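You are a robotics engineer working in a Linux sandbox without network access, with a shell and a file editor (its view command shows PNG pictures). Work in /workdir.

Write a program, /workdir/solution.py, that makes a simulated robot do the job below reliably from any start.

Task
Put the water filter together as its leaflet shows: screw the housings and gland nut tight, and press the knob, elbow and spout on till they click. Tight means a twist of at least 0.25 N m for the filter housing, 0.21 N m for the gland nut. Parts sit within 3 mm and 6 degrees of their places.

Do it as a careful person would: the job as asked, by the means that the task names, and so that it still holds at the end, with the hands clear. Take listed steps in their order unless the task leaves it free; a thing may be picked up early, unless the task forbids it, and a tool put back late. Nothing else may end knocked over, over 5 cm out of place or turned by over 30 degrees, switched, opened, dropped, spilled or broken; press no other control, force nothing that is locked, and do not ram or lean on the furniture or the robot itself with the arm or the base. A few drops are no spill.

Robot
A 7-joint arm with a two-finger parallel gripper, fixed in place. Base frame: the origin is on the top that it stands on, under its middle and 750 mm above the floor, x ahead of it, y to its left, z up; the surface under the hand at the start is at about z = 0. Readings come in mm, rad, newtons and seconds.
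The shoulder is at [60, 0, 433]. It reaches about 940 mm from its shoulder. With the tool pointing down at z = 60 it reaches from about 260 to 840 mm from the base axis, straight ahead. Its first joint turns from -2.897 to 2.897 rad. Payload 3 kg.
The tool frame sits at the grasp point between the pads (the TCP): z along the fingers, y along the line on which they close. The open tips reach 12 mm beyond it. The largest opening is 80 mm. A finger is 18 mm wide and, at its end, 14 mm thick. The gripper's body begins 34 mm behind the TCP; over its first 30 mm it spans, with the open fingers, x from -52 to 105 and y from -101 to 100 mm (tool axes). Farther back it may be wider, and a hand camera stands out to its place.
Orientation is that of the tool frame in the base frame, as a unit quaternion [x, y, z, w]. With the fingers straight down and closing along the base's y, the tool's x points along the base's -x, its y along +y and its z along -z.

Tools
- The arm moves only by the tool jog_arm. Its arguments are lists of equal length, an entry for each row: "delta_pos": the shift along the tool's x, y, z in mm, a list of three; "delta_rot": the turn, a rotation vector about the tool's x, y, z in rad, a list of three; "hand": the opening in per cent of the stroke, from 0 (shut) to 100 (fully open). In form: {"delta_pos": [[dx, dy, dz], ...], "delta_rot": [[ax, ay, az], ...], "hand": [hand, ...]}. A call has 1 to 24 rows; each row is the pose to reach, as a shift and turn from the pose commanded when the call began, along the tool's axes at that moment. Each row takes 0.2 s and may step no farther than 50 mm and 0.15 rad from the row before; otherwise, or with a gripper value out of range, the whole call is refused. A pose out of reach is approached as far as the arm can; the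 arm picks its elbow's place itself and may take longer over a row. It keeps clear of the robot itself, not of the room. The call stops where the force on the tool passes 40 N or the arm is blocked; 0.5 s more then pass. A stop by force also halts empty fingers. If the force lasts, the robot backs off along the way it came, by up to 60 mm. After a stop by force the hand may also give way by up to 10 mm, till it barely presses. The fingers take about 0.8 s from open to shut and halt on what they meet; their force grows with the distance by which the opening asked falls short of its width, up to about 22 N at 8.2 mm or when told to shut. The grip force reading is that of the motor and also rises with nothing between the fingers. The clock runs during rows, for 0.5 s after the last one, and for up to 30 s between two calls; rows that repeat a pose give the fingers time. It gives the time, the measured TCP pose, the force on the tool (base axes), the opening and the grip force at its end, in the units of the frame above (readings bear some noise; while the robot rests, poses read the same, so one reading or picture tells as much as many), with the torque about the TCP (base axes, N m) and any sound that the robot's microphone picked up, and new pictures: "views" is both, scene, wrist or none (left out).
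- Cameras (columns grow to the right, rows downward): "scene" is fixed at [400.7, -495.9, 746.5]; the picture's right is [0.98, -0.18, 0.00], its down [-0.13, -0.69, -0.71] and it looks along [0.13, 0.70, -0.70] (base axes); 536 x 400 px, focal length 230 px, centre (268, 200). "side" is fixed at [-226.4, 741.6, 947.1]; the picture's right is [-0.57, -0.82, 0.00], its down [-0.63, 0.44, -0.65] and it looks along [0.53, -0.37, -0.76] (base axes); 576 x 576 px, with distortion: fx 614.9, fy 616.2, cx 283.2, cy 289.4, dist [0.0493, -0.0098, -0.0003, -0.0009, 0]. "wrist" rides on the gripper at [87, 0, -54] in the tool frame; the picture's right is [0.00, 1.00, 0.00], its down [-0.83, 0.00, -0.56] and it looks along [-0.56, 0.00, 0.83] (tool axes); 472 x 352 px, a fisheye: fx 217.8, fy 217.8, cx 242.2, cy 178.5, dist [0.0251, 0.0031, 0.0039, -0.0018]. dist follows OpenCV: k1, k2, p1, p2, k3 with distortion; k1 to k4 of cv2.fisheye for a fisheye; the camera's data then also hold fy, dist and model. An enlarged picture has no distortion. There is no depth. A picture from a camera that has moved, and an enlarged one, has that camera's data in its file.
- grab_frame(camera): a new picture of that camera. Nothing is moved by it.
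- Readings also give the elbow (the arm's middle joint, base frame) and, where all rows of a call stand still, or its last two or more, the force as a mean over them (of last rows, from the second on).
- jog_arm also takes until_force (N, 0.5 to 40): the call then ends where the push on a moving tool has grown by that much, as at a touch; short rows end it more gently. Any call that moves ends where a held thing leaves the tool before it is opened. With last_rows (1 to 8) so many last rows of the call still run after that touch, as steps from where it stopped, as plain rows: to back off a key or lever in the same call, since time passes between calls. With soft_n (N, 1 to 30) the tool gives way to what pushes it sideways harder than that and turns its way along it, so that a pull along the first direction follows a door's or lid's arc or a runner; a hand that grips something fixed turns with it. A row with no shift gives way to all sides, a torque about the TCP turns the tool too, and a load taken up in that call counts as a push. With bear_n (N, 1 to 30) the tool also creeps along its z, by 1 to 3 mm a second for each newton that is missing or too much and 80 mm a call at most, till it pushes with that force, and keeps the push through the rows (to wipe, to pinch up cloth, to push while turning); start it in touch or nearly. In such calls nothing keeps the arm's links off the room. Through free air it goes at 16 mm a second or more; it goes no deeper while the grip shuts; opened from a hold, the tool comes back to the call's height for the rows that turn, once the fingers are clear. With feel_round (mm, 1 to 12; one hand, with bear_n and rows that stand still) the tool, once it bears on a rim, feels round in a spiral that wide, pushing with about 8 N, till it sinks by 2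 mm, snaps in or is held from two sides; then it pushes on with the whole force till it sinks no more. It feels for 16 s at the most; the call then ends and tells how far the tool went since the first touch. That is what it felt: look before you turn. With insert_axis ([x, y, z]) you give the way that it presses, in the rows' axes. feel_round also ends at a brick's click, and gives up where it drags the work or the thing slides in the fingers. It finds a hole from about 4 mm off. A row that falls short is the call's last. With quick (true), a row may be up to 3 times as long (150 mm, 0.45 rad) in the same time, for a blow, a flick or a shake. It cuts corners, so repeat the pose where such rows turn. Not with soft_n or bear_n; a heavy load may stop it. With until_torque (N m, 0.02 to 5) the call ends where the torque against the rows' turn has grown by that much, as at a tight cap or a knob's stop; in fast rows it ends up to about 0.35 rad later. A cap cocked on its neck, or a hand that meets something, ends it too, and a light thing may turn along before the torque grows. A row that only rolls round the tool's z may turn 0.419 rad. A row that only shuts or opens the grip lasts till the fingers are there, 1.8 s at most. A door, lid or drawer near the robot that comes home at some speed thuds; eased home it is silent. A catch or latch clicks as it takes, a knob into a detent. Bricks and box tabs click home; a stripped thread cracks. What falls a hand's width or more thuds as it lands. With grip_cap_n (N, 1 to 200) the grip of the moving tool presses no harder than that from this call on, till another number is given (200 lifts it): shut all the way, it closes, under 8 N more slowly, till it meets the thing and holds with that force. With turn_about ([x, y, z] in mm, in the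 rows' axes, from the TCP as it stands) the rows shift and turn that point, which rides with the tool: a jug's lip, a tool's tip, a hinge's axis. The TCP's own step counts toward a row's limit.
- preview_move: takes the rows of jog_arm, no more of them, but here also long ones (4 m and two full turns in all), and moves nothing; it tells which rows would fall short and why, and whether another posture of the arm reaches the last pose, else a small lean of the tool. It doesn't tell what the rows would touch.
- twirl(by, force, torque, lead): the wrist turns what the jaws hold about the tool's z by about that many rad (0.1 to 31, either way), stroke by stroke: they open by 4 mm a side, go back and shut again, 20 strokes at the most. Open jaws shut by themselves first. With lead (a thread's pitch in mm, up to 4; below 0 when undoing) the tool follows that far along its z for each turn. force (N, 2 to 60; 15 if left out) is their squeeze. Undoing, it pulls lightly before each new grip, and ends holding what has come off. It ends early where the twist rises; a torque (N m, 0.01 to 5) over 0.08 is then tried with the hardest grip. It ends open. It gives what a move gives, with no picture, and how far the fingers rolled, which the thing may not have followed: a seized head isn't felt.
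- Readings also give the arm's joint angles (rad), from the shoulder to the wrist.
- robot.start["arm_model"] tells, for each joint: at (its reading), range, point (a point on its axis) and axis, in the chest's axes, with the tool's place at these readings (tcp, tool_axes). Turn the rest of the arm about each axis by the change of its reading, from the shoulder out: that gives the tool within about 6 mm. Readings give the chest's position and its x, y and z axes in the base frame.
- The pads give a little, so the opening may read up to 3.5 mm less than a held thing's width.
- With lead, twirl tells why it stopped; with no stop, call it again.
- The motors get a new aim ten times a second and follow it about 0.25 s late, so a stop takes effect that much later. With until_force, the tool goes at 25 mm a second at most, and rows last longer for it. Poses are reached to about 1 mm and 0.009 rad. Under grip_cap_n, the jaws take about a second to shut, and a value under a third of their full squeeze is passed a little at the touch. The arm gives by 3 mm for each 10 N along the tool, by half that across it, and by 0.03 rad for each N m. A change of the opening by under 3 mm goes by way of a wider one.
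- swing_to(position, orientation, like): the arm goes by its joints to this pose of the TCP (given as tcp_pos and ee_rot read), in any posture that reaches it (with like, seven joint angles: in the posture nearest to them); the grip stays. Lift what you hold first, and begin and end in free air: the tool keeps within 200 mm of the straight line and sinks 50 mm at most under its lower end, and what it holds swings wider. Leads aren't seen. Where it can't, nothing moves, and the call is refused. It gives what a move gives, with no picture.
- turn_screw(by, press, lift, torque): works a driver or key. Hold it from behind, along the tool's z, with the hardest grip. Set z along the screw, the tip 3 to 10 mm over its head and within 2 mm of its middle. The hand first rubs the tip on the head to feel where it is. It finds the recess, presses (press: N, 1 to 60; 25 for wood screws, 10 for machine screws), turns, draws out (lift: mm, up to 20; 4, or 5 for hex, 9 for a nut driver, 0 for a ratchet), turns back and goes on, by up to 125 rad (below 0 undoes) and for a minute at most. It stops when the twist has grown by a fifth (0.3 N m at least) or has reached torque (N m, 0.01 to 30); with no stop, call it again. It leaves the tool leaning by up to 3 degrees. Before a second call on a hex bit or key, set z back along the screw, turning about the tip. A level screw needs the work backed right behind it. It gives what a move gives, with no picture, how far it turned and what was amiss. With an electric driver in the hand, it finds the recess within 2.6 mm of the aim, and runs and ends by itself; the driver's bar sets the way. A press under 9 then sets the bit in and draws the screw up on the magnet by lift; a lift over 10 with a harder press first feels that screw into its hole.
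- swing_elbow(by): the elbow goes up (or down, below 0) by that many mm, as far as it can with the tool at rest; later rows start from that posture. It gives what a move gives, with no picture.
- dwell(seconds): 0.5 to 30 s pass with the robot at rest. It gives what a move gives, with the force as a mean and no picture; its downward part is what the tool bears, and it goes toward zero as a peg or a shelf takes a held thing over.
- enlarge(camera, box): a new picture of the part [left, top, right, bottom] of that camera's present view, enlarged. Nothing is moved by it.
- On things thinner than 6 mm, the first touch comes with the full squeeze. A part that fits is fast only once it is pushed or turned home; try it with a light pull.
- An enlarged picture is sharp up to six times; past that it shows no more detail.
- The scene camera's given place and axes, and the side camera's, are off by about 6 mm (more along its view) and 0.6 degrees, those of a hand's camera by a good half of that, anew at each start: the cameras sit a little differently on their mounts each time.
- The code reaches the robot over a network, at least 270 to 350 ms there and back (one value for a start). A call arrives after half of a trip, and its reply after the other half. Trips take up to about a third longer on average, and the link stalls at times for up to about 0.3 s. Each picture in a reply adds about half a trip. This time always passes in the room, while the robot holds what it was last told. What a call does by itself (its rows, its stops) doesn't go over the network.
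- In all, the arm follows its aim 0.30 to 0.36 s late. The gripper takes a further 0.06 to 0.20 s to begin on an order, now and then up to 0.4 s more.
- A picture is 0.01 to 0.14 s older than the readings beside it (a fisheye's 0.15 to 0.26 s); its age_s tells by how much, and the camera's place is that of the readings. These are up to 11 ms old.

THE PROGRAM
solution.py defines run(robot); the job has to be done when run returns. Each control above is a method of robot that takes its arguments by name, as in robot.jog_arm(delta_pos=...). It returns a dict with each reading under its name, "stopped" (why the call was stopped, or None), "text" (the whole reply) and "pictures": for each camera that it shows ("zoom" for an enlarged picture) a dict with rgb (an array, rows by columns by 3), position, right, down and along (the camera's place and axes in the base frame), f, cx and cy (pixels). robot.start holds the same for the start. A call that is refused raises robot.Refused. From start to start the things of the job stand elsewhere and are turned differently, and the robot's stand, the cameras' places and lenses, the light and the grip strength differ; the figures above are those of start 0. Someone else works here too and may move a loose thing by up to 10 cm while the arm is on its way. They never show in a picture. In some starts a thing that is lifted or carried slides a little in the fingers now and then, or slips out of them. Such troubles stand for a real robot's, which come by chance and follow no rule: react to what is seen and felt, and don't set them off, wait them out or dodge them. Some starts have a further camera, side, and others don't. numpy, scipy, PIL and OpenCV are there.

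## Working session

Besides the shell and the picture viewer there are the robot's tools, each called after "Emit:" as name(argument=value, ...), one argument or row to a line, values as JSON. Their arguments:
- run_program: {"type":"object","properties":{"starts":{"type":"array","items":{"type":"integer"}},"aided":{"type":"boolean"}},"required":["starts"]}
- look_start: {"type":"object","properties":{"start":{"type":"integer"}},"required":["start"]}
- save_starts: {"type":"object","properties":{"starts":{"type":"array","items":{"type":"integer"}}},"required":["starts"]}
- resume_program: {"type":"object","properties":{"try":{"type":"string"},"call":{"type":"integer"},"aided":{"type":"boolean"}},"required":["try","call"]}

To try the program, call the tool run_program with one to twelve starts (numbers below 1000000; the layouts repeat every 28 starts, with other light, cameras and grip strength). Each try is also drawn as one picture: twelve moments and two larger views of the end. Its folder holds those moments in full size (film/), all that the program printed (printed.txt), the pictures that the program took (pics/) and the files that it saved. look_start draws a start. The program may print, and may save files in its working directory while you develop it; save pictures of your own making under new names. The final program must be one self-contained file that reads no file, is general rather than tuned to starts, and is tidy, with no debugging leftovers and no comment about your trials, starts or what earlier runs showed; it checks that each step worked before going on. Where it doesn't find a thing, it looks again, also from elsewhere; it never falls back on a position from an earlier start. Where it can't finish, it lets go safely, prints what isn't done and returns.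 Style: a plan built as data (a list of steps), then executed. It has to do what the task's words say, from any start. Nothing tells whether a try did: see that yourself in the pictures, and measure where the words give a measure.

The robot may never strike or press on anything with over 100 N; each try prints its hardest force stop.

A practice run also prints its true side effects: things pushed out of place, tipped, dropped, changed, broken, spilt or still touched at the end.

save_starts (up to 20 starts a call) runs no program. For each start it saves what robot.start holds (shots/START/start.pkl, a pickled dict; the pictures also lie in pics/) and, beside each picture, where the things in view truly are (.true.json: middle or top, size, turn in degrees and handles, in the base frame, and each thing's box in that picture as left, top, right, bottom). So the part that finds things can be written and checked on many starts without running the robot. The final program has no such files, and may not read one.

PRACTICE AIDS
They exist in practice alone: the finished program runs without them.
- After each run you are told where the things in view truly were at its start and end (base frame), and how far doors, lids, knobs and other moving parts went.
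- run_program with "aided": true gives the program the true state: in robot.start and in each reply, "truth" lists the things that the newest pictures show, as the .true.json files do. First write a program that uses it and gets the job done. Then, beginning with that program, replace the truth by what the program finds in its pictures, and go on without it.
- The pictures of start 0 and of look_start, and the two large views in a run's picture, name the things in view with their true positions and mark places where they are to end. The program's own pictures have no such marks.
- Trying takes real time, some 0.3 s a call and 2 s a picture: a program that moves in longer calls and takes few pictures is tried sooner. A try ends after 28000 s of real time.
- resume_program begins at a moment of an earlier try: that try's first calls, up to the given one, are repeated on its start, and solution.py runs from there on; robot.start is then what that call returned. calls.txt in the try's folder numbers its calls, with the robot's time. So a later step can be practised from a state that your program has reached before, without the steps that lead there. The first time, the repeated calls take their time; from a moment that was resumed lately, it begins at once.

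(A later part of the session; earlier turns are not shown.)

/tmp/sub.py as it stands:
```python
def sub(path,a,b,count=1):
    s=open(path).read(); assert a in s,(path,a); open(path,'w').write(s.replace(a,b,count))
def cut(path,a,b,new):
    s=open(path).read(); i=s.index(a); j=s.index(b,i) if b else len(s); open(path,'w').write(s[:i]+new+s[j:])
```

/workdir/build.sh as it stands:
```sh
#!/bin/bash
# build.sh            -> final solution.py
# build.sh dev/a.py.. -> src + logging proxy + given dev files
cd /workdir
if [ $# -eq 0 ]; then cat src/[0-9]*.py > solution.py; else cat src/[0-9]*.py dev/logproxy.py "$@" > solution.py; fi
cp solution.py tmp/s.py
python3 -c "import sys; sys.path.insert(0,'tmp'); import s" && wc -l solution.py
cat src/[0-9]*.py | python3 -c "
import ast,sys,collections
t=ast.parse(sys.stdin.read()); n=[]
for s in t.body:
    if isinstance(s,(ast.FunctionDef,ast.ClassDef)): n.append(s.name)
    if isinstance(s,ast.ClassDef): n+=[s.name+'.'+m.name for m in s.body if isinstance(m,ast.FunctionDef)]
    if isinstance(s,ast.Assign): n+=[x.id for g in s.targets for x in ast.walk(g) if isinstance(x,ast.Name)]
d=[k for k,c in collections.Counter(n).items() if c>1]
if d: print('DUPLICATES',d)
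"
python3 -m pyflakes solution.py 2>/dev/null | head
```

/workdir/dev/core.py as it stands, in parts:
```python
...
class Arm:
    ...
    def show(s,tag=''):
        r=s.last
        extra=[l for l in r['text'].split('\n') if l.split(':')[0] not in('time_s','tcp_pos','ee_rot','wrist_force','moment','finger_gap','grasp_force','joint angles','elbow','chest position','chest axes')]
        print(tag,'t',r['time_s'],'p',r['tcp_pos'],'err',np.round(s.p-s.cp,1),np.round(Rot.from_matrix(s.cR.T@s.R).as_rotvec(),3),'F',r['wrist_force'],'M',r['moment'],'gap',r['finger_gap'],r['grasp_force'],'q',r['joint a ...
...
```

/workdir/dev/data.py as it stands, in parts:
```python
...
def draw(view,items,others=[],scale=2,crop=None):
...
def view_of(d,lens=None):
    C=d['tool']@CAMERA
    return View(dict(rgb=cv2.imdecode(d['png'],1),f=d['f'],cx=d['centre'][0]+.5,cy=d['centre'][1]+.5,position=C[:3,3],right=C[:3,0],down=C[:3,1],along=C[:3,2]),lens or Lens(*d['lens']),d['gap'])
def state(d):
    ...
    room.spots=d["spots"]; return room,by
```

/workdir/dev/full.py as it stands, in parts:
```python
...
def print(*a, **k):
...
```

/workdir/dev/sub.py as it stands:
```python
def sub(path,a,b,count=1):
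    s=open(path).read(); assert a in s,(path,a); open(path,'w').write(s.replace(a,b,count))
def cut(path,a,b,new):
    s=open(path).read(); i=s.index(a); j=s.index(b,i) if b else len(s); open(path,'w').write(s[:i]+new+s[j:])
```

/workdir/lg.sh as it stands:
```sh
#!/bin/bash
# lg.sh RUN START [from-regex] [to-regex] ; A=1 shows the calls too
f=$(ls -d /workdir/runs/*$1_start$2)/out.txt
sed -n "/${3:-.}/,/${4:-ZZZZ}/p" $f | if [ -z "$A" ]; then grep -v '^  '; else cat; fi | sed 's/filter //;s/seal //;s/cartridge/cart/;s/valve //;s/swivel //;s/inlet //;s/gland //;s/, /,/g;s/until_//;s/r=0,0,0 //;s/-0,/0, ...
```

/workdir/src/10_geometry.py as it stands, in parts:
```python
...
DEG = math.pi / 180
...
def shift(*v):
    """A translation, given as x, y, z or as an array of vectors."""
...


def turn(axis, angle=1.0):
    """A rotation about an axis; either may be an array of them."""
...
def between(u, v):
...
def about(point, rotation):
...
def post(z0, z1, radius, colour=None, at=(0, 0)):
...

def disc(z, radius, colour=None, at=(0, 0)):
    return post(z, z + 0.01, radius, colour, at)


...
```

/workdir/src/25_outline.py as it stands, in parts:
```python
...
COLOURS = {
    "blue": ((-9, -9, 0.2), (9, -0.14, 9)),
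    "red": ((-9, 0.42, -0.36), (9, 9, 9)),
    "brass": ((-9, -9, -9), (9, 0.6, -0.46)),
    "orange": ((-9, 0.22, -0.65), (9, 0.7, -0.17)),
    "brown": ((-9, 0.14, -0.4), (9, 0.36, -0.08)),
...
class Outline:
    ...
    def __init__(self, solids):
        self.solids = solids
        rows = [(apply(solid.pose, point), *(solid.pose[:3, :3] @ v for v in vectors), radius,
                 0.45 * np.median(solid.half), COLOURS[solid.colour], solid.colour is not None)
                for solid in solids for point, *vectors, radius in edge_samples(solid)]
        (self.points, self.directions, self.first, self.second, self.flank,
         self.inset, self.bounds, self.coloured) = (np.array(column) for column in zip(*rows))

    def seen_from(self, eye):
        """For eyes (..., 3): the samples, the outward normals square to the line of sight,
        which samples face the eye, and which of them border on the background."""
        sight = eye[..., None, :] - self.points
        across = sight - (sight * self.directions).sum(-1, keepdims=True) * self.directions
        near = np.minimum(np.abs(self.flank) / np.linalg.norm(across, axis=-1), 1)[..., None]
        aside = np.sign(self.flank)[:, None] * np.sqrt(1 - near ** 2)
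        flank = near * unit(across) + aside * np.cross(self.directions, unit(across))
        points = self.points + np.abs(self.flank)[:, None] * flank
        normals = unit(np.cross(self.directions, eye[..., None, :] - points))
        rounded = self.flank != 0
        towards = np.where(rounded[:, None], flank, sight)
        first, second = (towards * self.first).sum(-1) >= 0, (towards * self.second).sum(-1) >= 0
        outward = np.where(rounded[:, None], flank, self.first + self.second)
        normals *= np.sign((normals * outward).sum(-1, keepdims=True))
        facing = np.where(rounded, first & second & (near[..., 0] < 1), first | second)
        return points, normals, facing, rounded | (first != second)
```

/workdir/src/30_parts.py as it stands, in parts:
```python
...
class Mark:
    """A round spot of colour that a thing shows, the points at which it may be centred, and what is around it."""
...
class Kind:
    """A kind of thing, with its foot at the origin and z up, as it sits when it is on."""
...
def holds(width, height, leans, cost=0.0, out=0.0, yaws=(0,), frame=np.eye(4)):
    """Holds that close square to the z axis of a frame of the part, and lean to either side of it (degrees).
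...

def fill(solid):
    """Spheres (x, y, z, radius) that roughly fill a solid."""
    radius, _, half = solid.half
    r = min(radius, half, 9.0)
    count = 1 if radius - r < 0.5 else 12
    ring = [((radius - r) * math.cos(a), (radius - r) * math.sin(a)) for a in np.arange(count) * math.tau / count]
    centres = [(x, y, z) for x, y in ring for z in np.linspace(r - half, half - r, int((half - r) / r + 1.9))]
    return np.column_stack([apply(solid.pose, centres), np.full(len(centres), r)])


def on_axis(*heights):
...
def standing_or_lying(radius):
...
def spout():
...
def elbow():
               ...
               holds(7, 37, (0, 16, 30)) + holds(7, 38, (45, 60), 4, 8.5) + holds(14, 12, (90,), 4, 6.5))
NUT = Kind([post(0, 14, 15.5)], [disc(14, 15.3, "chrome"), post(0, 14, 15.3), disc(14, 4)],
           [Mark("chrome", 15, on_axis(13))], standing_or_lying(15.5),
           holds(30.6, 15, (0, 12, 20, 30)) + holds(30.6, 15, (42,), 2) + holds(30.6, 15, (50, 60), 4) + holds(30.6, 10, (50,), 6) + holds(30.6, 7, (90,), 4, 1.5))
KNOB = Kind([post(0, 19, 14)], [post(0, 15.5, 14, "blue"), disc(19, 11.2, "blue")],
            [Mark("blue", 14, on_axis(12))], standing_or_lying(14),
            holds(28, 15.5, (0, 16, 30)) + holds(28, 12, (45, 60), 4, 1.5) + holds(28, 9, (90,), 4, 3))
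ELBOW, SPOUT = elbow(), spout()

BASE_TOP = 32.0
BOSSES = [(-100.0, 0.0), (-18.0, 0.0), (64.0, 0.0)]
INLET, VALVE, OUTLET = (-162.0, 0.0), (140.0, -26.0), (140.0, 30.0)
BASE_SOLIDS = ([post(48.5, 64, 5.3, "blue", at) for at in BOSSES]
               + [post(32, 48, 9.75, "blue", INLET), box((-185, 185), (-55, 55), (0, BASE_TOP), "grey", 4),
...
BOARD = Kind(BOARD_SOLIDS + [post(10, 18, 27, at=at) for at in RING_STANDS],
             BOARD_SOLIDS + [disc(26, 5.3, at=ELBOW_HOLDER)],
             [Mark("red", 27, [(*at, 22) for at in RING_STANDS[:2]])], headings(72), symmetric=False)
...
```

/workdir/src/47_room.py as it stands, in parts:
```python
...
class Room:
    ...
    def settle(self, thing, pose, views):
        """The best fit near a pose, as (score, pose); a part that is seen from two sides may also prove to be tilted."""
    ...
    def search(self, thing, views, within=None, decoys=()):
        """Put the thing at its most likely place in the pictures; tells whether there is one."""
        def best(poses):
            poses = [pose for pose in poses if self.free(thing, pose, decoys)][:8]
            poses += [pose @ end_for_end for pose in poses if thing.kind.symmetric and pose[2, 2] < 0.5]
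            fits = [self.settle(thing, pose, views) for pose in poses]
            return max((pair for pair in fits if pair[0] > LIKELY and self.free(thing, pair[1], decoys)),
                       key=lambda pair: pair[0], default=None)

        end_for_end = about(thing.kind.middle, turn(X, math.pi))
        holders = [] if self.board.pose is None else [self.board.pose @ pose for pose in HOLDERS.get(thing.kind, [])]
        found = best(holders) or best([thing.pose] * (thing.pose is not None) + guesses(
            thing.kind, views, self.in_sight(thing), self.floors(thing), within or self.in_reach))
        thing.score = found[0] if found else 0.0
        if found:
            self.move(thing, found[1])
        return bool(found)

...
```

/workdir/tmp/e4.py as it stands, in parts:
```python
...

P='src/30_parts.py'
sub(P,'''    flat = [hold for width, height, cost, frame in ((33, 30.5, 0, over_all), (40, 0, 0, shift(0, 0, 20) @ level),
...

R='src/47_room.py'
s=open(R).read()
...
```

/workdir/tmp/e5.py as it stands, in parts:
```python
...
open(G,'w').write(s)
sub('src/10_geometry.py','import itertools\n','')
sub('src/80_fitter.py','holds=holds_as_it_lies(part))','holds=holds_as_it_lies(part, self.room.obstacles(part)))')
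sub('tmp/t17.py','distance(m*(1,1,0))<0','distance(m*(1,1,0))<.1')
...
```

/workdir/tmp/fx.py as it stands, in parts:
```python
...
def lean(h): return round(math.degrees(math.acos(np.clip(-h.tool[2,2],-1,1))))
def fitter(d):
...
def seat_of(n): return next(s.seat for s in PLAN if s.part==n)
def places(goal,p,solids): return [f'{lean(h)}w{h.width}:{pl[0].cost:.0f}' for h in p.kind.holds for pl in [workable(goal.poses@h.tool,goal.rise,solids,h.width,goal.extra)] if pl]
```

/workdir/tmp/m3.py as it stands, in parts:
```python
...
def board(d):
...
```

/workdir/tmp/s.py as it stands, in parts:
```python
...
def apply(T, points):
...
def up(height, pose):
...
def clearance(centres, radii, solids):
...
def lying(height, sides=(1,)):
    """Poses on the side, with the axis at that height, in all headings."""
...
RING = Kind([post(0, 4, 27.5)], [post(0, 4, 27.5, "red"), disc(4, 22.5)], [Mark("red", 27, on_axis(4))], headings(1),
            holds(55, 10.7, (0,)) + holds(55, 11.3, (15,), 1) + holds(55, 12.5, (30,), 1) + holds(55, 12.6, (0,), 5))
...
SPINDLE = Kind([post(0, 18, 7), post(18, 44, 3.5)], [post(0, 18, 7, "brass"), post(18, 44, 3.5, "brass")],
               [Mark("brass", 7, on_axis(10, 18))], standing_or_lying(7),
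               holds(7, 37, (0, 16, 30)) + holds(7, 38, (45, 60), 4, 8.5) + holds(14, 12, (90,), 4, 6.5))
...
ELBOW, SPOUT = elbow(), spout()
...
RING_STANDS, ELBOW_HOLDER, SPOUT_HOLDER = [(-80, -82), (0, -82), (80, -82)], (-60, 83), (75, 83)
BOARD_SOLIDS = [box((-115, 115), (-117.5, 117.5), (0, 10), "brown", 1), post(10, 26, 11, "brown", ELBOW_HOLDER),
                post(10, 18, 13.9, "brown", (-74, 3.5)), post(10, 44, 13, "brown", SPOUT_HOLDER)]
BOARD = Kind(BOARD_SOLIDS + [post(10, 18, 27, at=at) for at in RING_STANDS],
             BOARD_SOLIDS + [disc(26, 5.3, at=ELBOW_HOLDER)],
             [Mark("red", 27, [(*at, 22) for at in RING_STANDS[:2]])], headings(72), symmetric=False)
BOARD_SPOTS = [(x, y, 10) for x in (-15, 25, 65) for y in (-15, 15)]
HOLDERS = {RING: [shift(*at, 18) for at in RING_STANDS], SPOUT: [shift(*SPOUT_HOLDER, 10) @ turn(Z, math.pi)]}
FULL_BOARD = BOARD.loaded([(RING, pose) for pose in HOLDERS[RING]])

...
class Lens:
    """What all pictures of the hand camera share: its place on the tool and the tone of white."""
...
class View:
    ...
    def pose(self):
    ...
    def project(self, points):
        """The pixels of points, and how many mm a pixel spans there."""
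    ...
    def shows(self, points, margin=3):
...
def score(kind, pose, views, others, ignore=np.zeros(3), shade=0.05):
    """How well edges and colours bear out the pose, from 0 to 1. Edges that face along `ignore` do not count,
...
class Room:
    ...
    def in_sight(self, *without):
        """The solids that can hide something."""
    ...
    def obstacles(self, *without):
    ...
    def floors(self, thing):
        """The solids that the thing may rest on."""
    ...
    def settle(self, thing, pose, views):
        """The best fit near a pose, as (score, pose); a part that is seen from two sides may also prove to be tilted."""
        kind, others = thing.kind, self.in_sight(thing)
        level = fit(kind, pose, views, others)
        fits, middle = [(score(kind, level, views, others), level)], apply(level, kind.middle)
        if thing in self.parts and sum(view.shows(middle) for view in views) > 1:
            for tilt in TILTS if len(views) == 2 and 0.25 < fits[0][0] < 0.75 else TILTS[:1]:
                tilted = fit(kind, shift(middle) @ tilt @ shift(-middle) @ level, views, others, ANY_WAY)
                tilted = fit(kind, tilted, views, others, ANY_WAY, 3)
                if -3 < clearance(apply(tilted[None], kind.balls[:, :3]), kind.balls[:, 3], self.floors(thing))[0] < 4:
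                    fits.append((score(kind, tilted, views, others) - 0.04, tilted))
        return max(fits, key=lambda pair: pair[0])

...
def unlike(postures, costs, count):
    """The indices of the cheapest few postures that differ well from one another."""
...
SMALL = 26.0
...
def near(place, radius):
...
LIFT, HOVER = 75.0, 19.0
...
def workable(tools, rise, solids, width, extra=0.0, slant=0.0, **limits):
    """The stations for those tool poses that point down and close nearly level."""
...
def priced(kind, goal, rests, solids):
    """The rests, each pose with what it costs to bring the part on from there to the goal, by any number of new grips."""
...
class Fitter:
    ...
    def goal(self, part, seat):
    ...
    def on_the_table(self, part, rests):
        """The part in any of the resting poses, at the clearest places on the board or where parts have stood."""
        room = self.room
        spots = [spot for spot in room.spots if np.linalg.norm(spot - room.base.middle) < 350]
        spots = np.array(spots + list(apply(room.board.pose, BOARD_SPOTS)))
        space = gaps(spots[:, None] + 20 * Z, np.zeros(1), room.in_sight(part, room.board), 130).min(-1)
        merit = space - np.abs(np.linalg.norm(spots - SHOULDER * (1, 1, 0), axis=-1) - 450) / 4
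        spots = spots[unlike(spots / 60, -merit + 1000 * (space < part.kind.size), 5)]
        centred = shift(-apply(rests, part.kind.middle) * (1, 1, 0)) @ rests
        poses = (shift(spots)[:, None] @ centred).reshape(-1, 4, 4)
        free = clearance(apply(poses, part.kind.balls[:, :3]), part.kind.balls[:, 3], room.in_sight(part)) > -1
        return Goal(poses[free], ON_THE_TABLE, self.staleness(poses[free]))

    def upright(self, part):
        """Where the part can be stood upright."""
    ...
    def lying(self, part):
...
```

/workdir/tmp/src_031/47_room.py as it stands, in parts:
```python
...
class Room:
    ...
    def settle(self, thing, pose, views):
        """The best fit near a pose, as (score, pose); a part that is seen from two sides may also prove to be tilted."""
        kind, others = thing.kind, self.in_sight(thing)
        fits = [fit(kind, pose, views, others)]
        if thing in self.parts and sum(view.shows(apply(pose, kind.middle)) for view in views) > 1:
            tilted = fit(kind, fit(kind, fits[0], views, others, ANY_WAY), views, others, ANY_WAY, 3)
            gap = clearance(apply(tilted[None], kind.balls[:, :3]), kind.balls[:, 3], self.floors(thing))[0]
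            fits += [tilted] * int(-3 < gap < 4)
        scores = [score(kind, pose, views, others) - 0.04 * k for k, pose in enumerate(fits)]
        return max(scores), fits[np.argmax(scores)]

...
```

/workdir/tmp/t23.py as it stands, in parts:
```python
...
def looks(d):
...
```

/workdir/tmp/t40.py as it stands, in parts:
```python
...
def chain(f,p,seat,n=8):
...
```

View /workdir/tmp/a.png

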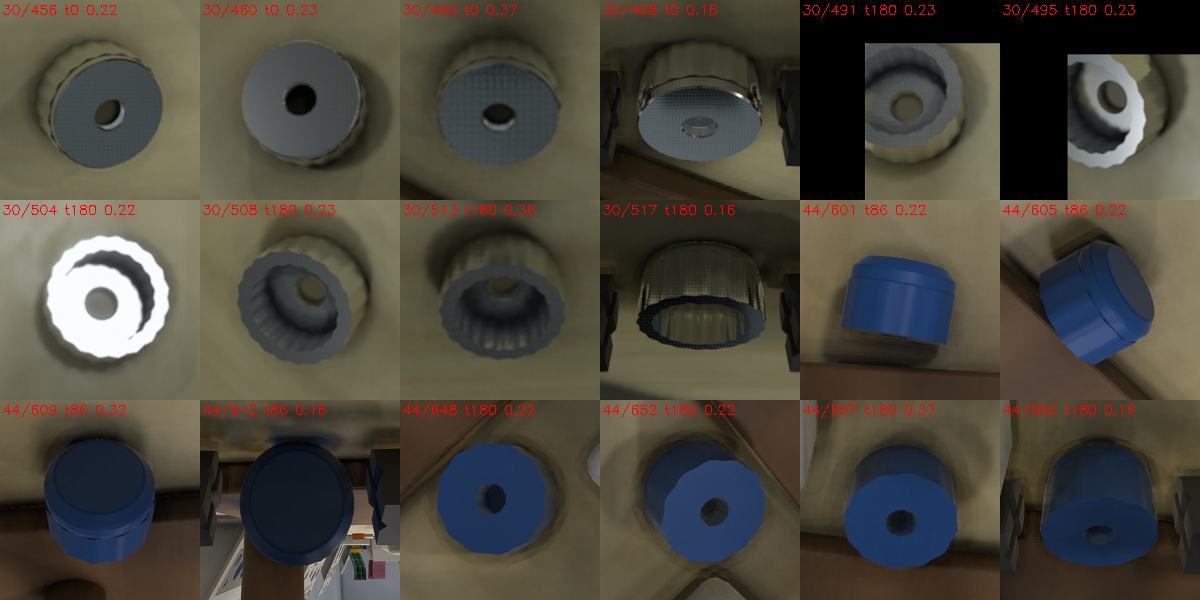

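```bash
cd /workdir && python3 - <<'E'
import sys; sys.path.insert(0,'dev')
from sub import *
p='src/25_outline.py'
sub(p,'''        facing = np.where(rounded, first & second & (near[..., 0] < 1), first | second)
''','''        facing = np.where(rounded, first & second & (near[..., 0] < 1), second | first & self.thick)
''')
sub(p,'''0.45 * np.median(solid.half), COLOURS[solid.colour], solid.colour is not None)''','''0.45 * np.median(solid.half), solid.half[2] > 0.1, COLOURS[solid.colour], solid.colour is not None)''')
sub(p,'self.inset, self.bounds,','self.inset, self.thick, self.bounds,')
p='src/10_geometry.py'
sub(p,'''def disc(z, radius, colour=None, at=(0, 0)):
    return post(z, z + 0.01, radius, colour, at)''','''def disc(z, radius, colour=None, at=(0, 0), facing=1):
    """A circle that is seen from one side only."""
    return post(z, z + 0.01 * facing, radius, colour, at)''')
p='src/30_parts.py'
cut(p,'NUT = Kind','ELBOW, SPOUT =','''NUT = Kind([post(0, 14, 15.5)],
           [disc(14, 15.3, "chrome"), post(0, 14, 15.3), disc(14, 4), disc(0, 15.3, "chrome", facing=-1), disc(0, 11, facing=-1)],
           [Mark("chrome", 15, on_axis(13))], standing_or_lying(15.5),
           holds(30.6, 15, (0, 12, 20, 30)) + holds(30.6, 15, (42,), 2) + holds(30.6, 15, (50, 60), 4) + holds(30.6, 10, (50,), 6)
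           + holds(30.6, 7, (90,), 4, 1.5) + from_below(30.6, 14))
KNOB = Kind([post(0, 19, 14)], [post(0, 15.5, 14, "blue"), disc(19, 11.2, "blue"), disc(0, 3.6, facing=-1)],
            [Mark("blue", 14, on_axis(12))], standing_or_lying(14),
            holds(28, 15.5, (0, 16, 30)) + holds(28, 12, (45, 60), 4, 1.5) + holds(28, 9, (90,), 4, 3) + from_below(28, 19))
''')
sub(p,'''def fill(solid):''','''def from_below(width, length):
    """Holds on a short part that stands on its head, with which it can be laid on its side."""
    return holds(width, length - 2, (0, 45, 52, 60), 4, 1.5, frame=shift(0, 0, length) @ turn(X, math.pi))


def fill(solid):''')
p='src/47_room.py'
sub(p,'''            poses += [pose @ end_for_end for pose in poses if thing.kind.symmetric and pose[2, 2] < 0.5]
''','''            poses += [pose @ end_for_end for pose in poses if thing.kind.symmetric and (pose[2, 2] < 0.5 or thing.kind in (NUT, KNOB))]
''')
E
./build.sh; cat > tmp/t42.py <<'E'
from fx import *
for run,st in [('046',s) for s in (30,44,33,34,37,38,40,43,47,141)]:
    L=looks(run,st)
    for name in ('gland nut','valve knob'):
        ks=[k for k in sorted(L) if L[k]['step']==name and not L[k]['held']]
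        for a,b in zip(ks,ks[1:]):
            d=L[b]; t=[t for t in d['truth'] if name.split()[-1] in t['name']]
            if not t or b-a>5: continue
            t=t[0]; c=np.array(t['centre'],float); lens=Lens(*d['lens']); V=[view_of(L[k],lens) for k in (a,b)]
            if not all(v.shows(c,20) and 200<np.linalg.norm(v.eye-c)<400 for v in V) or c[2]>35: continue
            room,by=state(d); room.board.kind=BOARD; p=by[name]; p.pose=None
            ok=room.search(p,V,near(c,50))
            if not ok: print(st,a,b,name,'tilt',t['tilt'],'NOT FOUND'); continue
            other=room.settle(p,p.pose@about(p.kind.middle,turn(X,math.pi)),V)[0]
            print(st,a,b,name,'tilt',t['tilt'],'found',round(between(p.pose[:3,2],Z)/DEG),f's{p.score:.2f} flipped {other:.2f}',(p.middle-c).round(1))
E
cd tmp; python3 t42.py
```

```text
2011 solution.py
30 456 460 gland nut tilt 0 found 1 s0.84 flipped 0.79 [ 0.9 -0.9 -1.3]
30 491 495 gland nut tilt 180 found 121 s0.59 flipped 0.64 [ 0.7  0.1 10.9]
30 495 498 gland nut tilt 180 found 132 s0.72 flipped 0.71 [0.3 0.1 9.9]
30 498 501 gland nut tilt 180 found 178 s0.81 flipped 0.80 [ 0.8 -0.9 -1.2]
30 501 504 gland nut tilt 180 found 180 s0.75 flipped 0.72 [ 0.6 -0.6 -0. ]
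30 504 508 gland nut tilt 180 found 178 s0.71 flipped 0.75 [ 0.9 -0.7 -0.5]
30 582 585 gland nut tilt 180 found 180 s0.76 flipped 0.72 [ 0.3 -0.9 -0. ]
30 585 589 gland nut tilt 180 found 180 s0.76 flipped 0.73 [ 0.4 -0.9 -0. ]
30 660 663 gland nut tilt 180 found 180 s0.74 flipped 0.71 [ 0.6 -0.7 -0. ]
30 663 667 gland nut tilt 180 found 180 s0.75 flipped 0.73 [ 0.6 -0.9  0. ]
44 511 516 gland nut tilt 0 found 0 s0.85 flipped 0.77 [ 0.7 -0.  -0. ]
44 601 605 valve knob tilt 86 found 90 s0.70 flipped 0.70 [ 0.5 -0.1 -0. ]
44 629 632 valve knob tilt 180 found 177 s0.74 flipped 0.60 [-0.3  0.1  0.3]
44 642 645 valve knob tilt 180 found 180 s0.84 flipped 0.70 [-0.1 -0.8 -1. ]
44 645 648 valve knob tilt 180 found 180 s0.82 flipped 0.70 [-0.7 -0.8 -1. ]
44 648 652 valve knob tilt 180 found 180 s0.86 flipped 0.73 [-0.6 -0.5 -1. ]
44 729 733 valve knob tilt 180 found 180 s0.80 flipped 0.71 [-0.3  0.1  0.3]
44 810 814 valve knob tilt 180 found 180 s0.81 flipped 0.71 [ 0.4 -0.2  0.3]
33 481 485 gland nut tilt 0 found 1 s0.84 flipped 0.80 [-0.2 -0.1 -1.1]
33 717 721 valve knob tilt 0 found 0 s0.83 flipped 0.66 [ 0.1 -0.5 -1. ]
33 744 748 valve knob tilt 0 found 0 s0.86 flipped 0.68 [-0.5 -0.4 -1. ]
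34 419 423 gland nut tilt 0 found 0 s0.86 flipped 0.77 [-0.5 -0.6 -0. ]
34 675 679 valve knob tilt 0 found 0 s0.87 flipped 0.69 [ 0.1 -0.1 -1. ]
37 420 424 gland nut tilt 0 found 0 s0.87 flipped 0.80 [-0.5  0.6 -0. ]
37 630 634 valve knob tilt 0 found 0 s0.86 flipped 0.69 [-0.2 -0.1 -1. ]
38 406 410 gland nut tilt 29 found 29 s0.59 flipped 0.59 [-0.2 -0.1 -0.9]
38 410 413 gland nut tilt 29 NOT FOUND
38 413 416 gland nut tilt 29 found 28 s0.55 flipped 0.54 [ 0.2  0.2 -1.1]
38 583 586 valve knob tilt 0 found 0 s0.82 flipped 0.66 [-0.1 -0.1 -1. ]
40 359 363 gland nut tilt 0 found 0 s0.83 flipped 0.75 [-0.4 -0.3 -0. ]
40 484 489 valve knob tilt 0 found 0 s0.86 flipped 0.68 [-0.2 -0.7 -1. ]
43 371 374 gland nut tilt 0 found 0 s0.86 flipped 0.78 [ 0.5 -0.7 -0. ]
43 474 478 valve knob tilt 0 found 0 s0.84 flipped 0.66 [ 0.4 -0.4 -1. ]
47 436 440 gland nut tilt 23 found 23 s0.84 flipped 0.81 [-0.2  0.3 -0.4]
47 629 633 valve knob tilt 0 found 0 s0.85 flipped 0.69 [ 0.1  0.1 -1. ]
141 500 504 gland nut tilt 0 found 0 s0.85 flipped 0.77 [ 0.8  0.2 -0. ]
141 576 580 valve knob tilt 0 found 0 s0.81 flipped 0.64 [-0.3 -0.1 -1. ]
```

```bash
cd /workdir && cat > tmp/t42.py <<'E'
from fx import *
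F={'gland nut':replace(NUT,shape=[disc(14,4),disc(0,11,facing=-1)]),'valve knob':replace(KNOB,shape=[disc(19,11.2),disc(0,3.6,facing=-1)])}
for run,st in [('046',s) for s in (30,44,33,34,37,38,40,43,47,141)]:
    L=looks(run,st)
    for name in ('gland nut','valve knob'):
        ks=[k for k in sorted(L) if L[k]['step']==name and not L[k]['held']]
        for a,b in zip(ks,ks[1:]):
            d=L[b]; t=[t for t in d['truth'] if name.split()[-1] in t['name']]
            if not t or b-a>5: continue
            t=t[0]; c=np.array(t['centre'],float); lens=Lens(*d['lens']); V=[view_of(L[k],lens) for k in (a,b)]
            if not all(v.shows(c,20) and 200<np.linalg.norm(v.eye-c)<400 for v in V) or c[2]>35: continue
            room,by=state(d); room.board.kind=BOARD; p=by[name]; p.pose=None
            ok=room.search(p,V,near(c,50))
            if not ok: print(st,a,b,name,'tilt',t['tilt'],'NOT FOUND'); continue
            o=room.in_sight(p); fl=p.pose@about(p.kind.middle,turn(X,math.pi))
            print(st,a,b,name,'tilt',t['tilt'],'found',round(between(p.pose[:3,2],Z)/DEG),f's{p.score:.2f}',' '.join(f"{score(p.kind,q,V,o):.2f}/{score(F[name],q,V,o,shade=1):.2f}" for q in (p.pose,fl)))
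E
cd tmp; python3 t42.py; cd ..; ./lg.sh 046 44 'STEP valve knob' 'END' | cut -c1-170 | head -16; ./lg.sh 046 38 'STEP gland' 'STEP valve knob' | cut -c1-170 | head -16
```

```text
30 456 460 gland nut tilt 0 found 1 s0.84 0.88/0.87 0.79/0.32
30 491 495 gland nut tilt 180 found 121 s0.59 0.63/0.64 0.61/0.56
30 495 498 gland nut tilt 180 found 132 s0.72 0.76/0.76 0.70/0.52
30 498 501 gland nut tilt 180 found 178 s0.81 0.85/0.80 0.80/0.49
30 501 504 gland nut tilt 180 found 180 s0.75 0.75/0.72 0.72/0.47
30 504 508 gland nut tilt 180 found 178 s0.71 0.75/0.61 0.74/0.56
30 582 585 gland nut tilt 180 found 180 s0.76 0.76/0.73 0.73/0.38
30 585 589 gland nut tilt 180 found 180 s0.76 0.76/0.70 0.73/0.53
30 660 663 gland nut tilt 180 found 180 s0.74 0.74/0.69 0.71/0.53
30 663 667 gland nut tilt 180 found 180 s0.75 0.75/0.64 0.73/0.55
44 511 516 gland nut tilt 0 found 0 s0.85 0.85/0.83 0.77/0.24
44 601 605 valve knob tilt 86 found 90 s0.70 0.70/0.87 0.51/0.51
44 629 632 valve knob tilt 180 found 177 s0.74 0.78/0.87 0.58/0.18
44 642 645 valve knob tilt 180 found 180 s0.84 0.84/0.88 0.64/0.26
44 645 648 valve knob tilt 180 found 180 s0.82 0.82/0.87 0.61/0.35
44 648 652 valve knob tilt 180 found 180 s0.86 0.86/0.89 0.59/0.36
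44 729 733 valve knob tilt 180 found 180 s0.80 0.84/0.91 0.61/0.32
44 810 814 valve knob tilt 180 found 180 s0.81 0.85/0.91 0.61/0.30
33 481 485 gland nut tilt 0 found 1 s0.84 0.88/0.85 0.80/0.29
33 717 721 valve knob tilt 0 found 0 s0.83 0.83/0.84 0.60/0.30
33 744 748 valve knob tilt 0 found 0 s0.86 0.86/0.85 0.63/0.34
34 419 423 gland nut tilt 0 found 0 s0.86 0.86/0.88 0.77/0.31
34 675 679 valve knob tilt 0 found 0 s0.87 0.87/0.88 0.66/0.43
37 420 424 gland nut tilt 0 found 0 s0.87 0.87/0.85 0.80/0.43
37 630 634 valve knob tilt 0 found 0 s0.86 0.86/0.84 0.63/0.31
38 406 410 gland nut tilt 29 found 29 s0.59 0.63/0.89 0.57/0.39
38 410 413 gland nut tilt 29 NOT FOUND
38 413 416 gland nut tilt 29 found 28 s0.55 0.59/0.85 0.53/0.38
38 583 586 valve knob tilt 0 found 0 s0.82 0.82/0.86 0.57/0.41
40 359 363 gland nut tilt 0 found 0 s0.83 0.83/0.86 0.75/0.32
40 484 489 valve knob tilt 0 found 0 s0.86 0.86/0.88 0.64/0.37
43 371 374 gland nut tilt 0 found 0 s0.86 0.86/0.81 0.78/0.30
43 474 478 valve knob tilt 0 found 0 s0.84 0.84/0.84 0.59/0.31
47 436 440 gland nut tilt 23 found 23 s0.84 0.88/0.83 0.81/0.35
47 629 633 valve knob tilt 0 found 0 s0.85 0.85/0.86 0.57/0.44
141 500 504 gland nut tilt 0 found 0 s0.85 0.85/0.85 0.77/0.26
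141 576 580 valve knob tilt 0 found 0 s0.81 0.81/0.82 0.64/0.38
STEP knob #596 t1501 cpu 95
LOCA #605 board  s0.49 by [-0.6 -0.7] 0.19 riders 
SRCH #605 knob True s0.71 (182.9,-315.1,13.1 y124 t86.4) err [0.5,-0.1,-0.3] tilt 86 views 2 cpu 0.9
PREP knob at (182.9,-315.1,13.1 y124 t86.4) err [0.5,-0.1,-0.3] tilt 86 cost 20 lean 60 w28 to base cpu 0
CONF #609 knob True s1.00 moved 0.8 (182.3,-315.6,13.1 y34 t86.4) err [-0.1,-0.7,-0.3] tilt 86
CONF #612 knob True s1.00 moved 0.2 (182.4,-315.6,13.1 y34 t86.4) err [0.1,-0.9,-0.3] tilt 86
GRIP knob True gap 26.3 of 28 force 34.5
MOVED #617 knob [361.0,-389.0,291.0] -> [358.0,-126.0,10.0] tilt 180 tcp [352. -63. 147.]
PRINT knob: the valve knob slipped out of the fingers
LOCA #625 base {'widely': True} s0.63 by [0.6 0.8] -0.05 riders [0.9,-0.3,-0.0] [-0.1,0.7,-0.0] [1.0,0.7,-0.0]
LOCA #632 board {'widely': True} s0.63 by [ 0.1 -0. ] -0.79 riders 
SRCH #639 knob False s0.00 (353.0,-62.9,0.0 y-91 t7.9) err [-6.0,63.9,-1.1] tilt 180 views 2 cpu 0.0
SRCH #645 knob True s0.71 (358.6,-126.7,2.1 y-0 t3.2) err [0.1,-0.8,1.1] tilt 180 views 2 cpu 0.6
LOCA #652 board  s0.38 by [-0.8 -1.1] -0.04 riders 
SRCH #652 knob True s0.74 (357.6,-126.5,3.1 y-0 t0.5) err [-0.4,-0.5,2.1] tilt 180 views 2 cpu 0.8
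PREP knob at (357.6,-126.5,3.1 y-0 t0.5) err [-0.4,-0.5,2.1] tilt 180 cost 11 lean 0 w28 to base cpu 1
STEP nut #402 t1161 cpu 103
LOCA #410 board  s0.53 by [-0.3 -2. ] 1.02 riders 
SRCH #410 nut True s0.62 (165.0,-392.0,7.4 y-3 t28.1) err [-0.4,0.1,-0.4] tilt 29 views 2 cpu 0.8
SRCH #416 nut False s0.00 (165.0,-392.0,7.4 y-3 t28.1) err [-0.4,0.1,-0.4] tilt 29 views 2 cpu 0.2
SRCH #416 nut False s0.00 (165.0,-392.0,7.4 y-3 t28.1) err [-0.4,0.1,-0.4] tilt 29 views 2 cpu 0.2
SRCH #416 nut False s0.00 (165.0,-392.0,7.4 y-3 t28.1) err [-0.4,0.1,-0.4] tilt 29 views 2 cpu 0.2
SRCH #448 nut True s0.57 (705.0,301.2,-0.0 y0 t0.0) err [537.0,691.2,-7.0] tilt 29 views 20 cpu 1.0
SRCH #456 nut True s0.61 (695.6,298.4,21.0 y148 t105.1) err [524.1,682.7,5.2] tilt 29 views 2 cpu 1.1
SRCH #456 nut True s0.64 (789.6,393.7,15.5 y-72 t90.0) err [614.9,781.5,1.5] tilt 29 views 20 cpu 1.2
SRCH #464 nut True s0.53 (793.1,394.9,18.1 y54 t98.8) err [630.4,780.4,3.0] tilt 29 views 2 cpu 1.1
SRCH #464 nut True s0.56 (754.0,350.0,-0.0 y0 t0.0) err [586.0,740.0,-7.0] tilt 29 views 20 cpu 1.2
SRCH #472 nut True s0.48 (744.8,354.9,21.5 y83 t117.0) err [570.6,745.2,4.4] tilt 29 views 2 cpu 1.8
PREP nut at (165.0,-392.0,7.4 y-3 t28.1) err [-0.4,0.1,-0.4] tilt 29 cost 16 lean 30 w30.6 to base cpu 1
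CONF #511 nut True s1.00 moved 0.2 (165.1,-391.8,7.4 y29 t28.1) err [-0.4,0.2,-0.4] tilt 29
CONF #514 nut True s1.00 moved 0.7 (165.8,-391.7,7.4 y29 t28.1) err [0.3,0.4,-0.4] tilt 29
GRIP nut True gap 30.0 of 30.6 force 34.0
```

```bash
cd /workdir && python3 - <<'E'
import sys; sys.path.insert(0,'dev')
from sub import *
p='src/47_room.py'
sub(p,'''            poses += [pose @ end_for_end for pose in poses if thing.kind.symmetric and (pose[2, 2] < 0.5 or thing.kind in (NUT, KNOB))]
''','''            poses += [pose @ end_for_end for pose in poses if thing.kind.symmetric and pose[2, 2] < 0.5]
''')
sub(p,'''        thing.score = found[0] if found else 0.0
''','''        if found and thing.kind in FACES:
            found = max(found, self.settle(thing, found[1] @ end_for_end, views),
                        key=lambda pair: pair[0] + score(FACES[thing.kind], pair[1], views, self.in_sight(thing), shade=1))
        thing.score = found[0] if found else 0.0
''')
p='src/30_parts.py'
sub(p,'''ELBOW, SPOUT = elbow(), spout()
''','''ELBOW, SPOUT = elbow(), spout()

# The short parts look much the same either way up, but for these circles.
FACES = {NUT: replace(NUT, shape=[disc(14, 4), disc(11.5, 4, facing=-1), disc(0, 11, facing=-1)]),
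         KNOB: replace(KNOB, shape=[disc(19, 11.2), disc(0, 3.6, facing=-1)])}
''')
sub('tmp/t42.py',"score(F[name],","score(FACES[p.kind],")
E
./build.sh; cd tmp; python3 t42.py | grep -E "^(30|44|38|47)"
```

```text
2018 solution.py
30 456 460 gland nut tilt 0 found 1 s0.84 0.88/0.86 0.79/0.41
30 491 495 gland nut tilt 180 found 72 s0.64 0.68/0.73 0.66/0.62
30 495 498 gland nut tilt 180 found 132 s0.72 0.76/0.68 0.70/0.51
30 498 501 gland nut tilt 180 found 178 s0.85 0.85/0.87 0.80/0.49
30 501 504 gland nut tilt 180 found 180 s0.75 0.75/0.83 0.72/0.47
30 504 508 gland nut tilt 180 found 178 s0.75 0.75/0.75 0.74/0.55
30 582 585 gland nut tilt 180 found 180 s0.76 0.76/0.81 0.73/0.37
30 585 589 gland nut tilt 180 found 180 s0.76 0.76/0.81 0.73/0.52
30 660 663 gland nut tilt 180 found 180 s0.74 0.74/0.82 0.71/0.52
30 663 667 gland nut tilt 180 found 180 s0.74 0.74/0.79 0.73/0.54
44 511 516 gland nut tilt 0 found 0 s0.85 0.85/0.82 0.77/0.37
44 601 605 valve knob tilt 86 found 90 s0.70 0.70/0.87 0.51/0.51
44 629 632 valve knob tilt 180 found 146 s0.62 0.66/0.61 0.63/0.56
44 642 645 valve knob tilt 180 found 177 s0.82 0.86/0.88 0.66/0.30
44 645 648 valve knob tilt 180 found 178 s0.78 0.82/0.88 0.60/0.35
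44 648 652 valve knob tilt 180 found 180 s0.83 0.87/0.90 0.63/0.37
44 729 733 valve knob tilt 180 found 180 s0.80 0.84/0.91 0.61/0.32
44 810 814 valve knob tilt 180 found 180 s0.81 0.85/0.91 0.61/0.30
38 406 410 gland nut tilt 29 found 29 s0.59 0.63/0.88 0.57/0.53
38 410 413 gland nut tilt 29 NOT FOUND
38 413 416 gland nut tilt 29 found 28 s0.55 0.59/0.84 0.53/0.59
38 583 586 valve knob tilt 0 found 0 s0.82 0.82/0.86 0.57/0.41
47 436 440 gland nut tilt 23 found 23 s0.84 0.88/0.82 0.81/0.42
47 629 633 valve knob tilt 0 found 0 s0.85 0.85/0.86 0.57/0.44
```

```bash
cd /workdir && cat > tmp/t43.py <<'E'
from t40 import *
for st,name,a,b in ((30,'gland nut',504,508),(44,'valve knob',648,652),(44,'valve knob',601,605)):
    L=looks('046',st); d=L[b]; f,room,by=fitter(d); p=by[name]; lens=Lens(*d['lens']); V=[view_of(L[k],lens) for k in (a,b)]
    room.search(p,V,near(p.middle,50)); print(st,show(p.pose),[f'{lean(h)}/{h.cost:.0f}' for h in p.kind.holds]); print('  ',chain(f,p,seat_of(name)))
L=looks('046',141); ks=[k for k in sorted(L) if L[k]['step']=='seal ring 1' and not L[k]['held']]
d=L[ks[0]]; f,room,by=fitter(d); p=by['seal ring 1']; print(chain(f,p,seat_of(p.name)))
print(f.lying(p).poses.shape, priced(RING,f.goal(p,seat_of(p.name)),[f.upright(p),f.lying(p)],room.obstacles(p))[0].extra.round())
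E
cd tmp; python3 t43.py
```

```text
30 (-80.3,-225.6,12.9) yaw -0.0 tilt 178 ['0/0', '12/1', '12/1', '20/2', '20/2', '30/3', '30/3', '180/4', '42/6', '42/6', '135/8', '135/8', '50/9', '50/9', '128/9', '128/9', '60/10', '60/10', '120/10', '120/10', '50/11', '50/11', '90/13', '90/13']
   the hand cannot get at the gland nut
44 (357.5,-126.5,18.6) yaw 1.8 tilt 180 ['0/0', '16/2', '16/2', '30/3', '30/3', '180/4', '45/8', '45/8', '135/8', '135/8', '128/9', '128/9', '60/10', '60/10', '120/10', '120/10', '90/13', '90/13']
   the hand cannot get at the valve knob
44 (182.5,-315.4,12.8) yaw 126.9 tilt 84 ['0/0', '16/2', '16/2', '30/3', '30/3', '180/4', '45/8', '45/8', '135/8', '135/8', '128/9', '128/9', '60/10', '60/10', '120/10', '120/10', '90/13', '90/13']
   72w28>table[726, 226]h-173y-1z0 c213 6s | 90w28>table[730, 225]h27y0z0 c46 1s | 45w28>base[324, -15]h85y-0z1 c19 1s | DONE
0w55>base[190, 215]h-10y-0z1 c11 1s | DONE
(0, 4, 4) [inf 25. 26. inf inf inf inf inf inf inf inf inf inf inf inf 33. 28. inf inf inf inf inf inf inf inf inf inf inf inf inf inf inf inf inf inf inf inf inf inf inf inf inf inf inf inf inf inf inf]
```

```bash
cd /workdir && cat > tmp/t44.py <<'E'
from t40 import *
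for st,name,a,b in ((30,'gland nut',504,508),(44,'valve knob',648,652),(44,'valve knob',601,605)):
    L=looks('046',st); d=L[b]; f,room,by=fitter(d); p=by[name]; lens=Lens(*d['lens']); V=[view_of(L[k],lens) for k in (a,b)]
    room.search(p,V,near(p.middle,50)); print(st,show(p.pose)); solids=room.obstacles(p)
    g=f.goal(p,seat_of(name)); R=priced(p.kind,g,[f.upright(p),f.lying(p)],solids)
    print(' seat',places(g,p,solids))
    for r in R: print(' rest',len(r.poses),np.isfinite(r.extra).sum(),r.extra.min().round(),places(r,p,solids))
    print(' picks',[f'{lean(h)}w{h.width}:{pl[0].cost:.0f}' for h in p.kind.holds for pl in [workable(p.pose@p.kind.spins@h.tool,LIFT,solids,h.width)] if pl])
E
cd tmp; python3 t44.py
```

```text
30 (-80.3,-225.6,12.9) yaw -0.0 tilt 178
 seat ['0w30.6:6', '12w30.6:4', '12w30.6:4', '20w30.6:5', '20w30.6:4', '30w30.6:3', '30w30.6:3', '42w30.6:2', '42w30.6:3', '50w30.6:2', '50w30.6:11', '60w30.6:2', '50w30.6:3']
 rest 60 59 18.0 ['0w30.6:20', '12w30.6:21', '12w30.6:21', '20w30.6:21', '20w30.6:21', '30w30.6:21', '30w30.6:22', '42w30.6:22', '50w30.6:26', '60w30.6:38']
 rest 100 92 26.0 ['128w30.6:62', '60w30.6:30', '120w30.6:32', '90w30.6:28']
 picks []
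44 (357.5,-126.5,18.6) yaw 1.8 tilt 180
 seat ['0w28:4', '16w28:2', '16w28:2', '30w28:2', '30w28:2', '45w28:2', '45w28:2', '60w28:2', '60w28:4']
 rest 60 49 17.0 ['0w28:19', '16w28:19', '16w28:19', '30w28:20', '30w28:22']
 rest 100 67 28.0 ['128w28:84', '60w28:33', '120w28:34', '90w28:30']
 picks ['180w28:5']
44 (182.5,-315.4,12.8) yaw 126.9 tilt 84
 seat ['0w28:4', '16w28:2', '16w28:2', '30w28:2', '30w28:2', '45w28:2', '45w28:2', '60w28:2', '60w28:4']
 rest 60 48 17.0 ['0w28:19', '16w28:19', '16w28:19', '30w28:20', '30w28:22']
 rest 100 66 28.0 ['128w28:85', '60w28:33', '120w28:34', '90w28:30']
 picks []
```

```bash
cd /workdir && cat > tmp/t45.py <<'E'
from fx import *
L=looks('046',44); ims=[]
for k in (629,632,):
    d=L[k]; room,by=state(d); v=view_of(d)
    ims.append(draw(v,[(BOARD,room.board.pose)],scale=1))
    print(k,v.rgb.shape)
best=[]
for st in (44,30,52,33):
  L=looks('046',st)
  for k,d in L.items():
    room,by=state(d)
    if room.board.pose is None or not d['step'] or 'ring' in d['step']: continue
    v=view_of(d)
    for nm,at in (('s',(0,-82,18)),('p',(-74,3.5,18))):
        c=apply(room.board.pose,at)
        if v.shows(c,110): best.append((v.project(c)[1],nm,st,k,c,v))
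out=[]
for nm in 'sp':
  for px,_,st,k,c,v in sorted([b for b in best if b[1]==nm],key=lambda b:b[0])[:4]:
    u=v.project(c)[0].astype(int); r=int(40/px); im=np.pad(v.rgb,((r,r),(r,r),(0,0)))[u[1]:u[1]+2*r,u[0]:u[0]+2*r]
    im=cv2.resize(im,(300,300),interpolation=cv2.INTER_CUBIC); cv2.putText(im,f"{st}/{k} {between(v.eye-c,Z)/DEG:.0f}",(2,14),0,0.45,(255,0,0),1); out.append(np.clip(im*1.6,0,255).astype(np.uint8))
cv2.imwrite('a.png',np.vstack([np.hstack(out[:4]),np.hstack(out[4:])])[...,::-1])
E
cd tmp; python3 t45.py
```

```text
629 (472, 472, 3)
632 (472, 472, 3)
```

View /workdir/tmp/a.png

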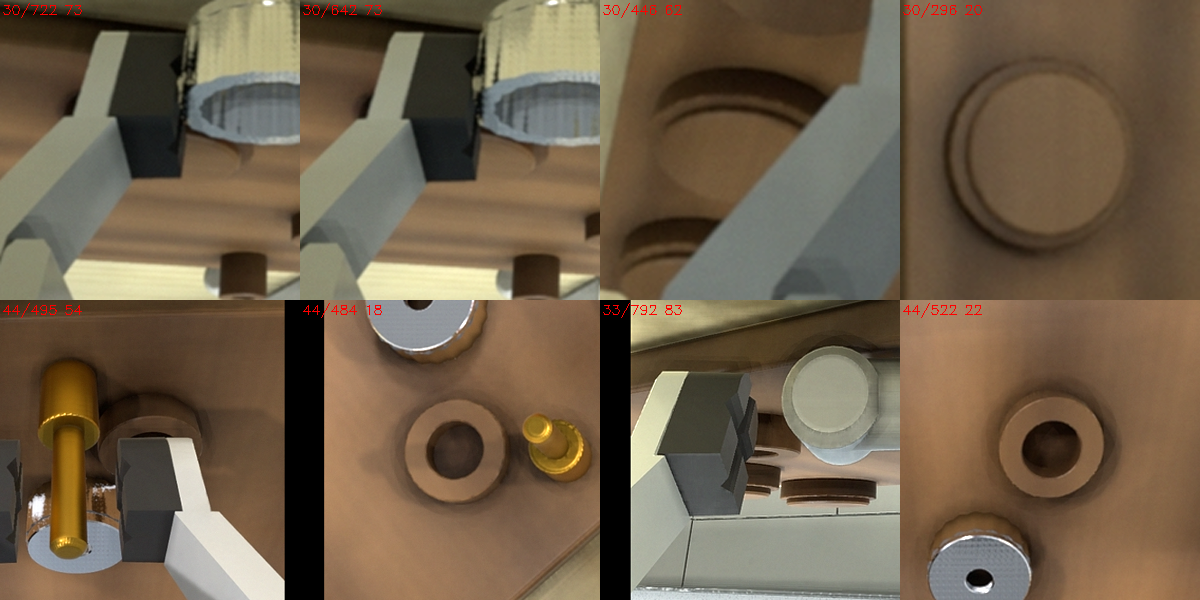

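```bash
cd /workdir && python3 - <<'E'
import sys; sys.path.insert(0,'dev')
from sub import *
p='src/30_parts.py'
sub(p,'holds(width, length - 2, (0, 45, 52, 60), 4, 1.5, frame','holds(width, 15, (0, 30, 45, 60), 4, 3, frame')
sub(p,'''           + holds(30.6, 7, (90,), 4, 1.5) + from_below(30.6, 14))''','''           + holds(30.6, 12, (45, 60), 6, 3) + holds(30.6, 7, (90,), 4, 1.5) + from_below(30.6, 14))''')
sub(p,'holds(28, 12, (45, 60), 4, 1.5)','holds(28, 12, (45, 60), 4, 3)')
sub(p,'''BOARD = Kind(BOARD_SOLIDS + [post(10, 18, 27, at=at) for at in RING_STANDS],''','''BOARD = Kind(BOARD_SOLIDS + [post(10, top, radius, at=at) for at in RING_STANDS for top, radius in ((18, 27), (21, 21.5))],''')
sub(p,'''BOARD_SPOTS = [(x, y, 10) for x in (-15, 25, 65) for y in (-15, 15)]
''','''BOARD_SPOTS = [(x, y, 10) for x in (-15, 25, 65) for y in (-15, 15)]
PEDESTALS = [(*at, 21) for at in RING_STANDS]      # on which the hand can lean far over a small part
''')
p='src/80_fitter.py'
sub(p,'''        spots = spots[unlike(spots / 60, -merit + 1000 * (space < part.kind.size), 5)]
''','''        spots = spots[unlike(spots / 60, -merit + 1000 * (space < part.kind.size), 4)]
        if part.kind.size < SMALL:
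            spots = np.concatenate([spots, apply(room.board.pose, PEDESTALS)])
''')
p='src/47_room.py'
sub(p,'''                if -3 < clearance(apply(tilted[None], kind.balls[:, :3]), kind.balls[:, 3], self.floors(thing))[0] < 4:
                    fits.append((score(kind, tilted, views, others) - 0.04, tilted))
''','''                gap = clearance(apply(tilted[None], kind.balls[:, :3]), kind.balls[:, 3], self.floors(thing))[0]
                if -3 < gap < 4:
                    fits.append((score(kind, tilted, views, others) - 0.04, up(max(-gap, 0), tilted)))
''')
E
./build.sh; cd tmp; python3 -c "
from s import *
print([(k.size) for k in (NUT,KNOB,SPINDLE,ELBOW,RING)])"; python3 t44.py; python3 t43.py
```

```text
2022 solution.py
[np.float64(15.5), np.float64(14.0), np.float64(21.99999999999908), np.float64(22.76687466581701), np.float64(27.5)]
30 (-80.3,-225.6,12.9) yaw -0.0 tilt 178
 seat ['0w30.6:6', '12w30.6:4', '12w30.6:4', '20w30.6:5', '20w30.6:4', '30w30.6:3', '30w30.6:3', '42w30.6:2', '42w30.6:3', '50w30.6:2', '50w30.6:11', '60w30.6:2', '45w30.6:3', '45w30.6:6', '50w30.6:3', '60w30.6:3']
 rest 84 83 18.0 ['0w30.6:20', '12w30.6:21', '12w30.6:21', '20w30.6:21', '20w30.6:21', '30w30.6:21', '30w30.6:22', '42w30.6:22', '42w30.6:26', '50w30.6:22', '60w30.6:23', '45w30.6:25', '60w30.6:26']
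 rest 140 134 25.0 ['135w30.6:34', '50w30.6:30', '60w30.6:28', '120w30.6:28', '45w30.6:33', '50w30.6:30', '60w30.6:28', '90w30.6:27']
 picks ['180w30.6:4']
44 (357.5,-126.5,18.6) yaw 1.8 tilt 180
 seat ['0w28:4', '16w28:2', '16w28:2', '30w28:2', '30w28:2', '45w28:2', '45w28:2', '60w28:2', '60w28:4']
 rest 84 53 17.0 ['0w28:19', '16w28:19', '16w28:19', '30w28:20', '30w28:22']
 rest 140 73 26.0 ['45w28:40', '135w28:68', '60w28:31', '120w28:31', '90w28:28']
 picks ['180w28:6', '150w28:16']
44 (182.5,-315.5,13.0) yaw 127.0 tilt 84
 seat ['0w28:4', '16w28:2', '16w28:2', '30w28:2', '30w28:2', '45w28:2', '45w28:2', '60w28:2', '60w28:4']
 rest 84 52 17.0 ['0w28:19', '16w28:19', '16w28:19', '30w28:20', '30w28:22']
 rest 140 70 26.0 ['45w28:40', '135w28:68', '60w28:31', '120w28:31', '90w28:28']
 picks ['45w28:7', '60w28:5']
30 (-80.3,-225.6,12.9) yaw -0.0 tilt 178 ['0/0', '12/1', '12/1', '20/2', '20/2', '30/3', '30/3', '180/4', '42/6', '42/6', '150/7', '150/7', '135/8', '135/8', '50/9', '50/9', '60/10', '60/10', '120/10', '120/10', '45/10', '45/10', '50/11', '50/11', '60/12', '60/12', '90/13', '90/13']
   the hand cannot get at the gland nut
44 (357.5,-126.5,18.6) yaw 1.8 tilt 180 ['0/0', '16/2', '16/2', '30/3', '30/3', '180/4', '150/7', '150/7', '45/8', '45/8', '135/8', '135/8', '60/10', '60/10', '120/10', '120/10', '90/13', '90/13']
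   the hand cannot get at the valve knob
44 (182.5,-315.5,13.0) yaw 127.0 tilt 84 ['0/0', '16/2', '16/2', '30/3', '30/3', '180/4', '150/7', '150/7', '45/8', '45/8', '135/8', '135/8', '60/10', '60/10', '120/10', '120/10', '90/13', '90/13']
   60w28>base[324, -15]h-85y0z1 c20 1s | DONE
0w55>base[190, 215]h-10y-0z1 c11 1s | DONE
(0, 4, 4) [inf 25. 26. inf inf inf inf inf inf inf inf inf inf inf inf 33. 28. inf inf inf inf inf inf inf inf inf inf inf inf inf inf inf inf inf inf inf inf inf inf inf inf inf inf inf inf inf inf inf]
```

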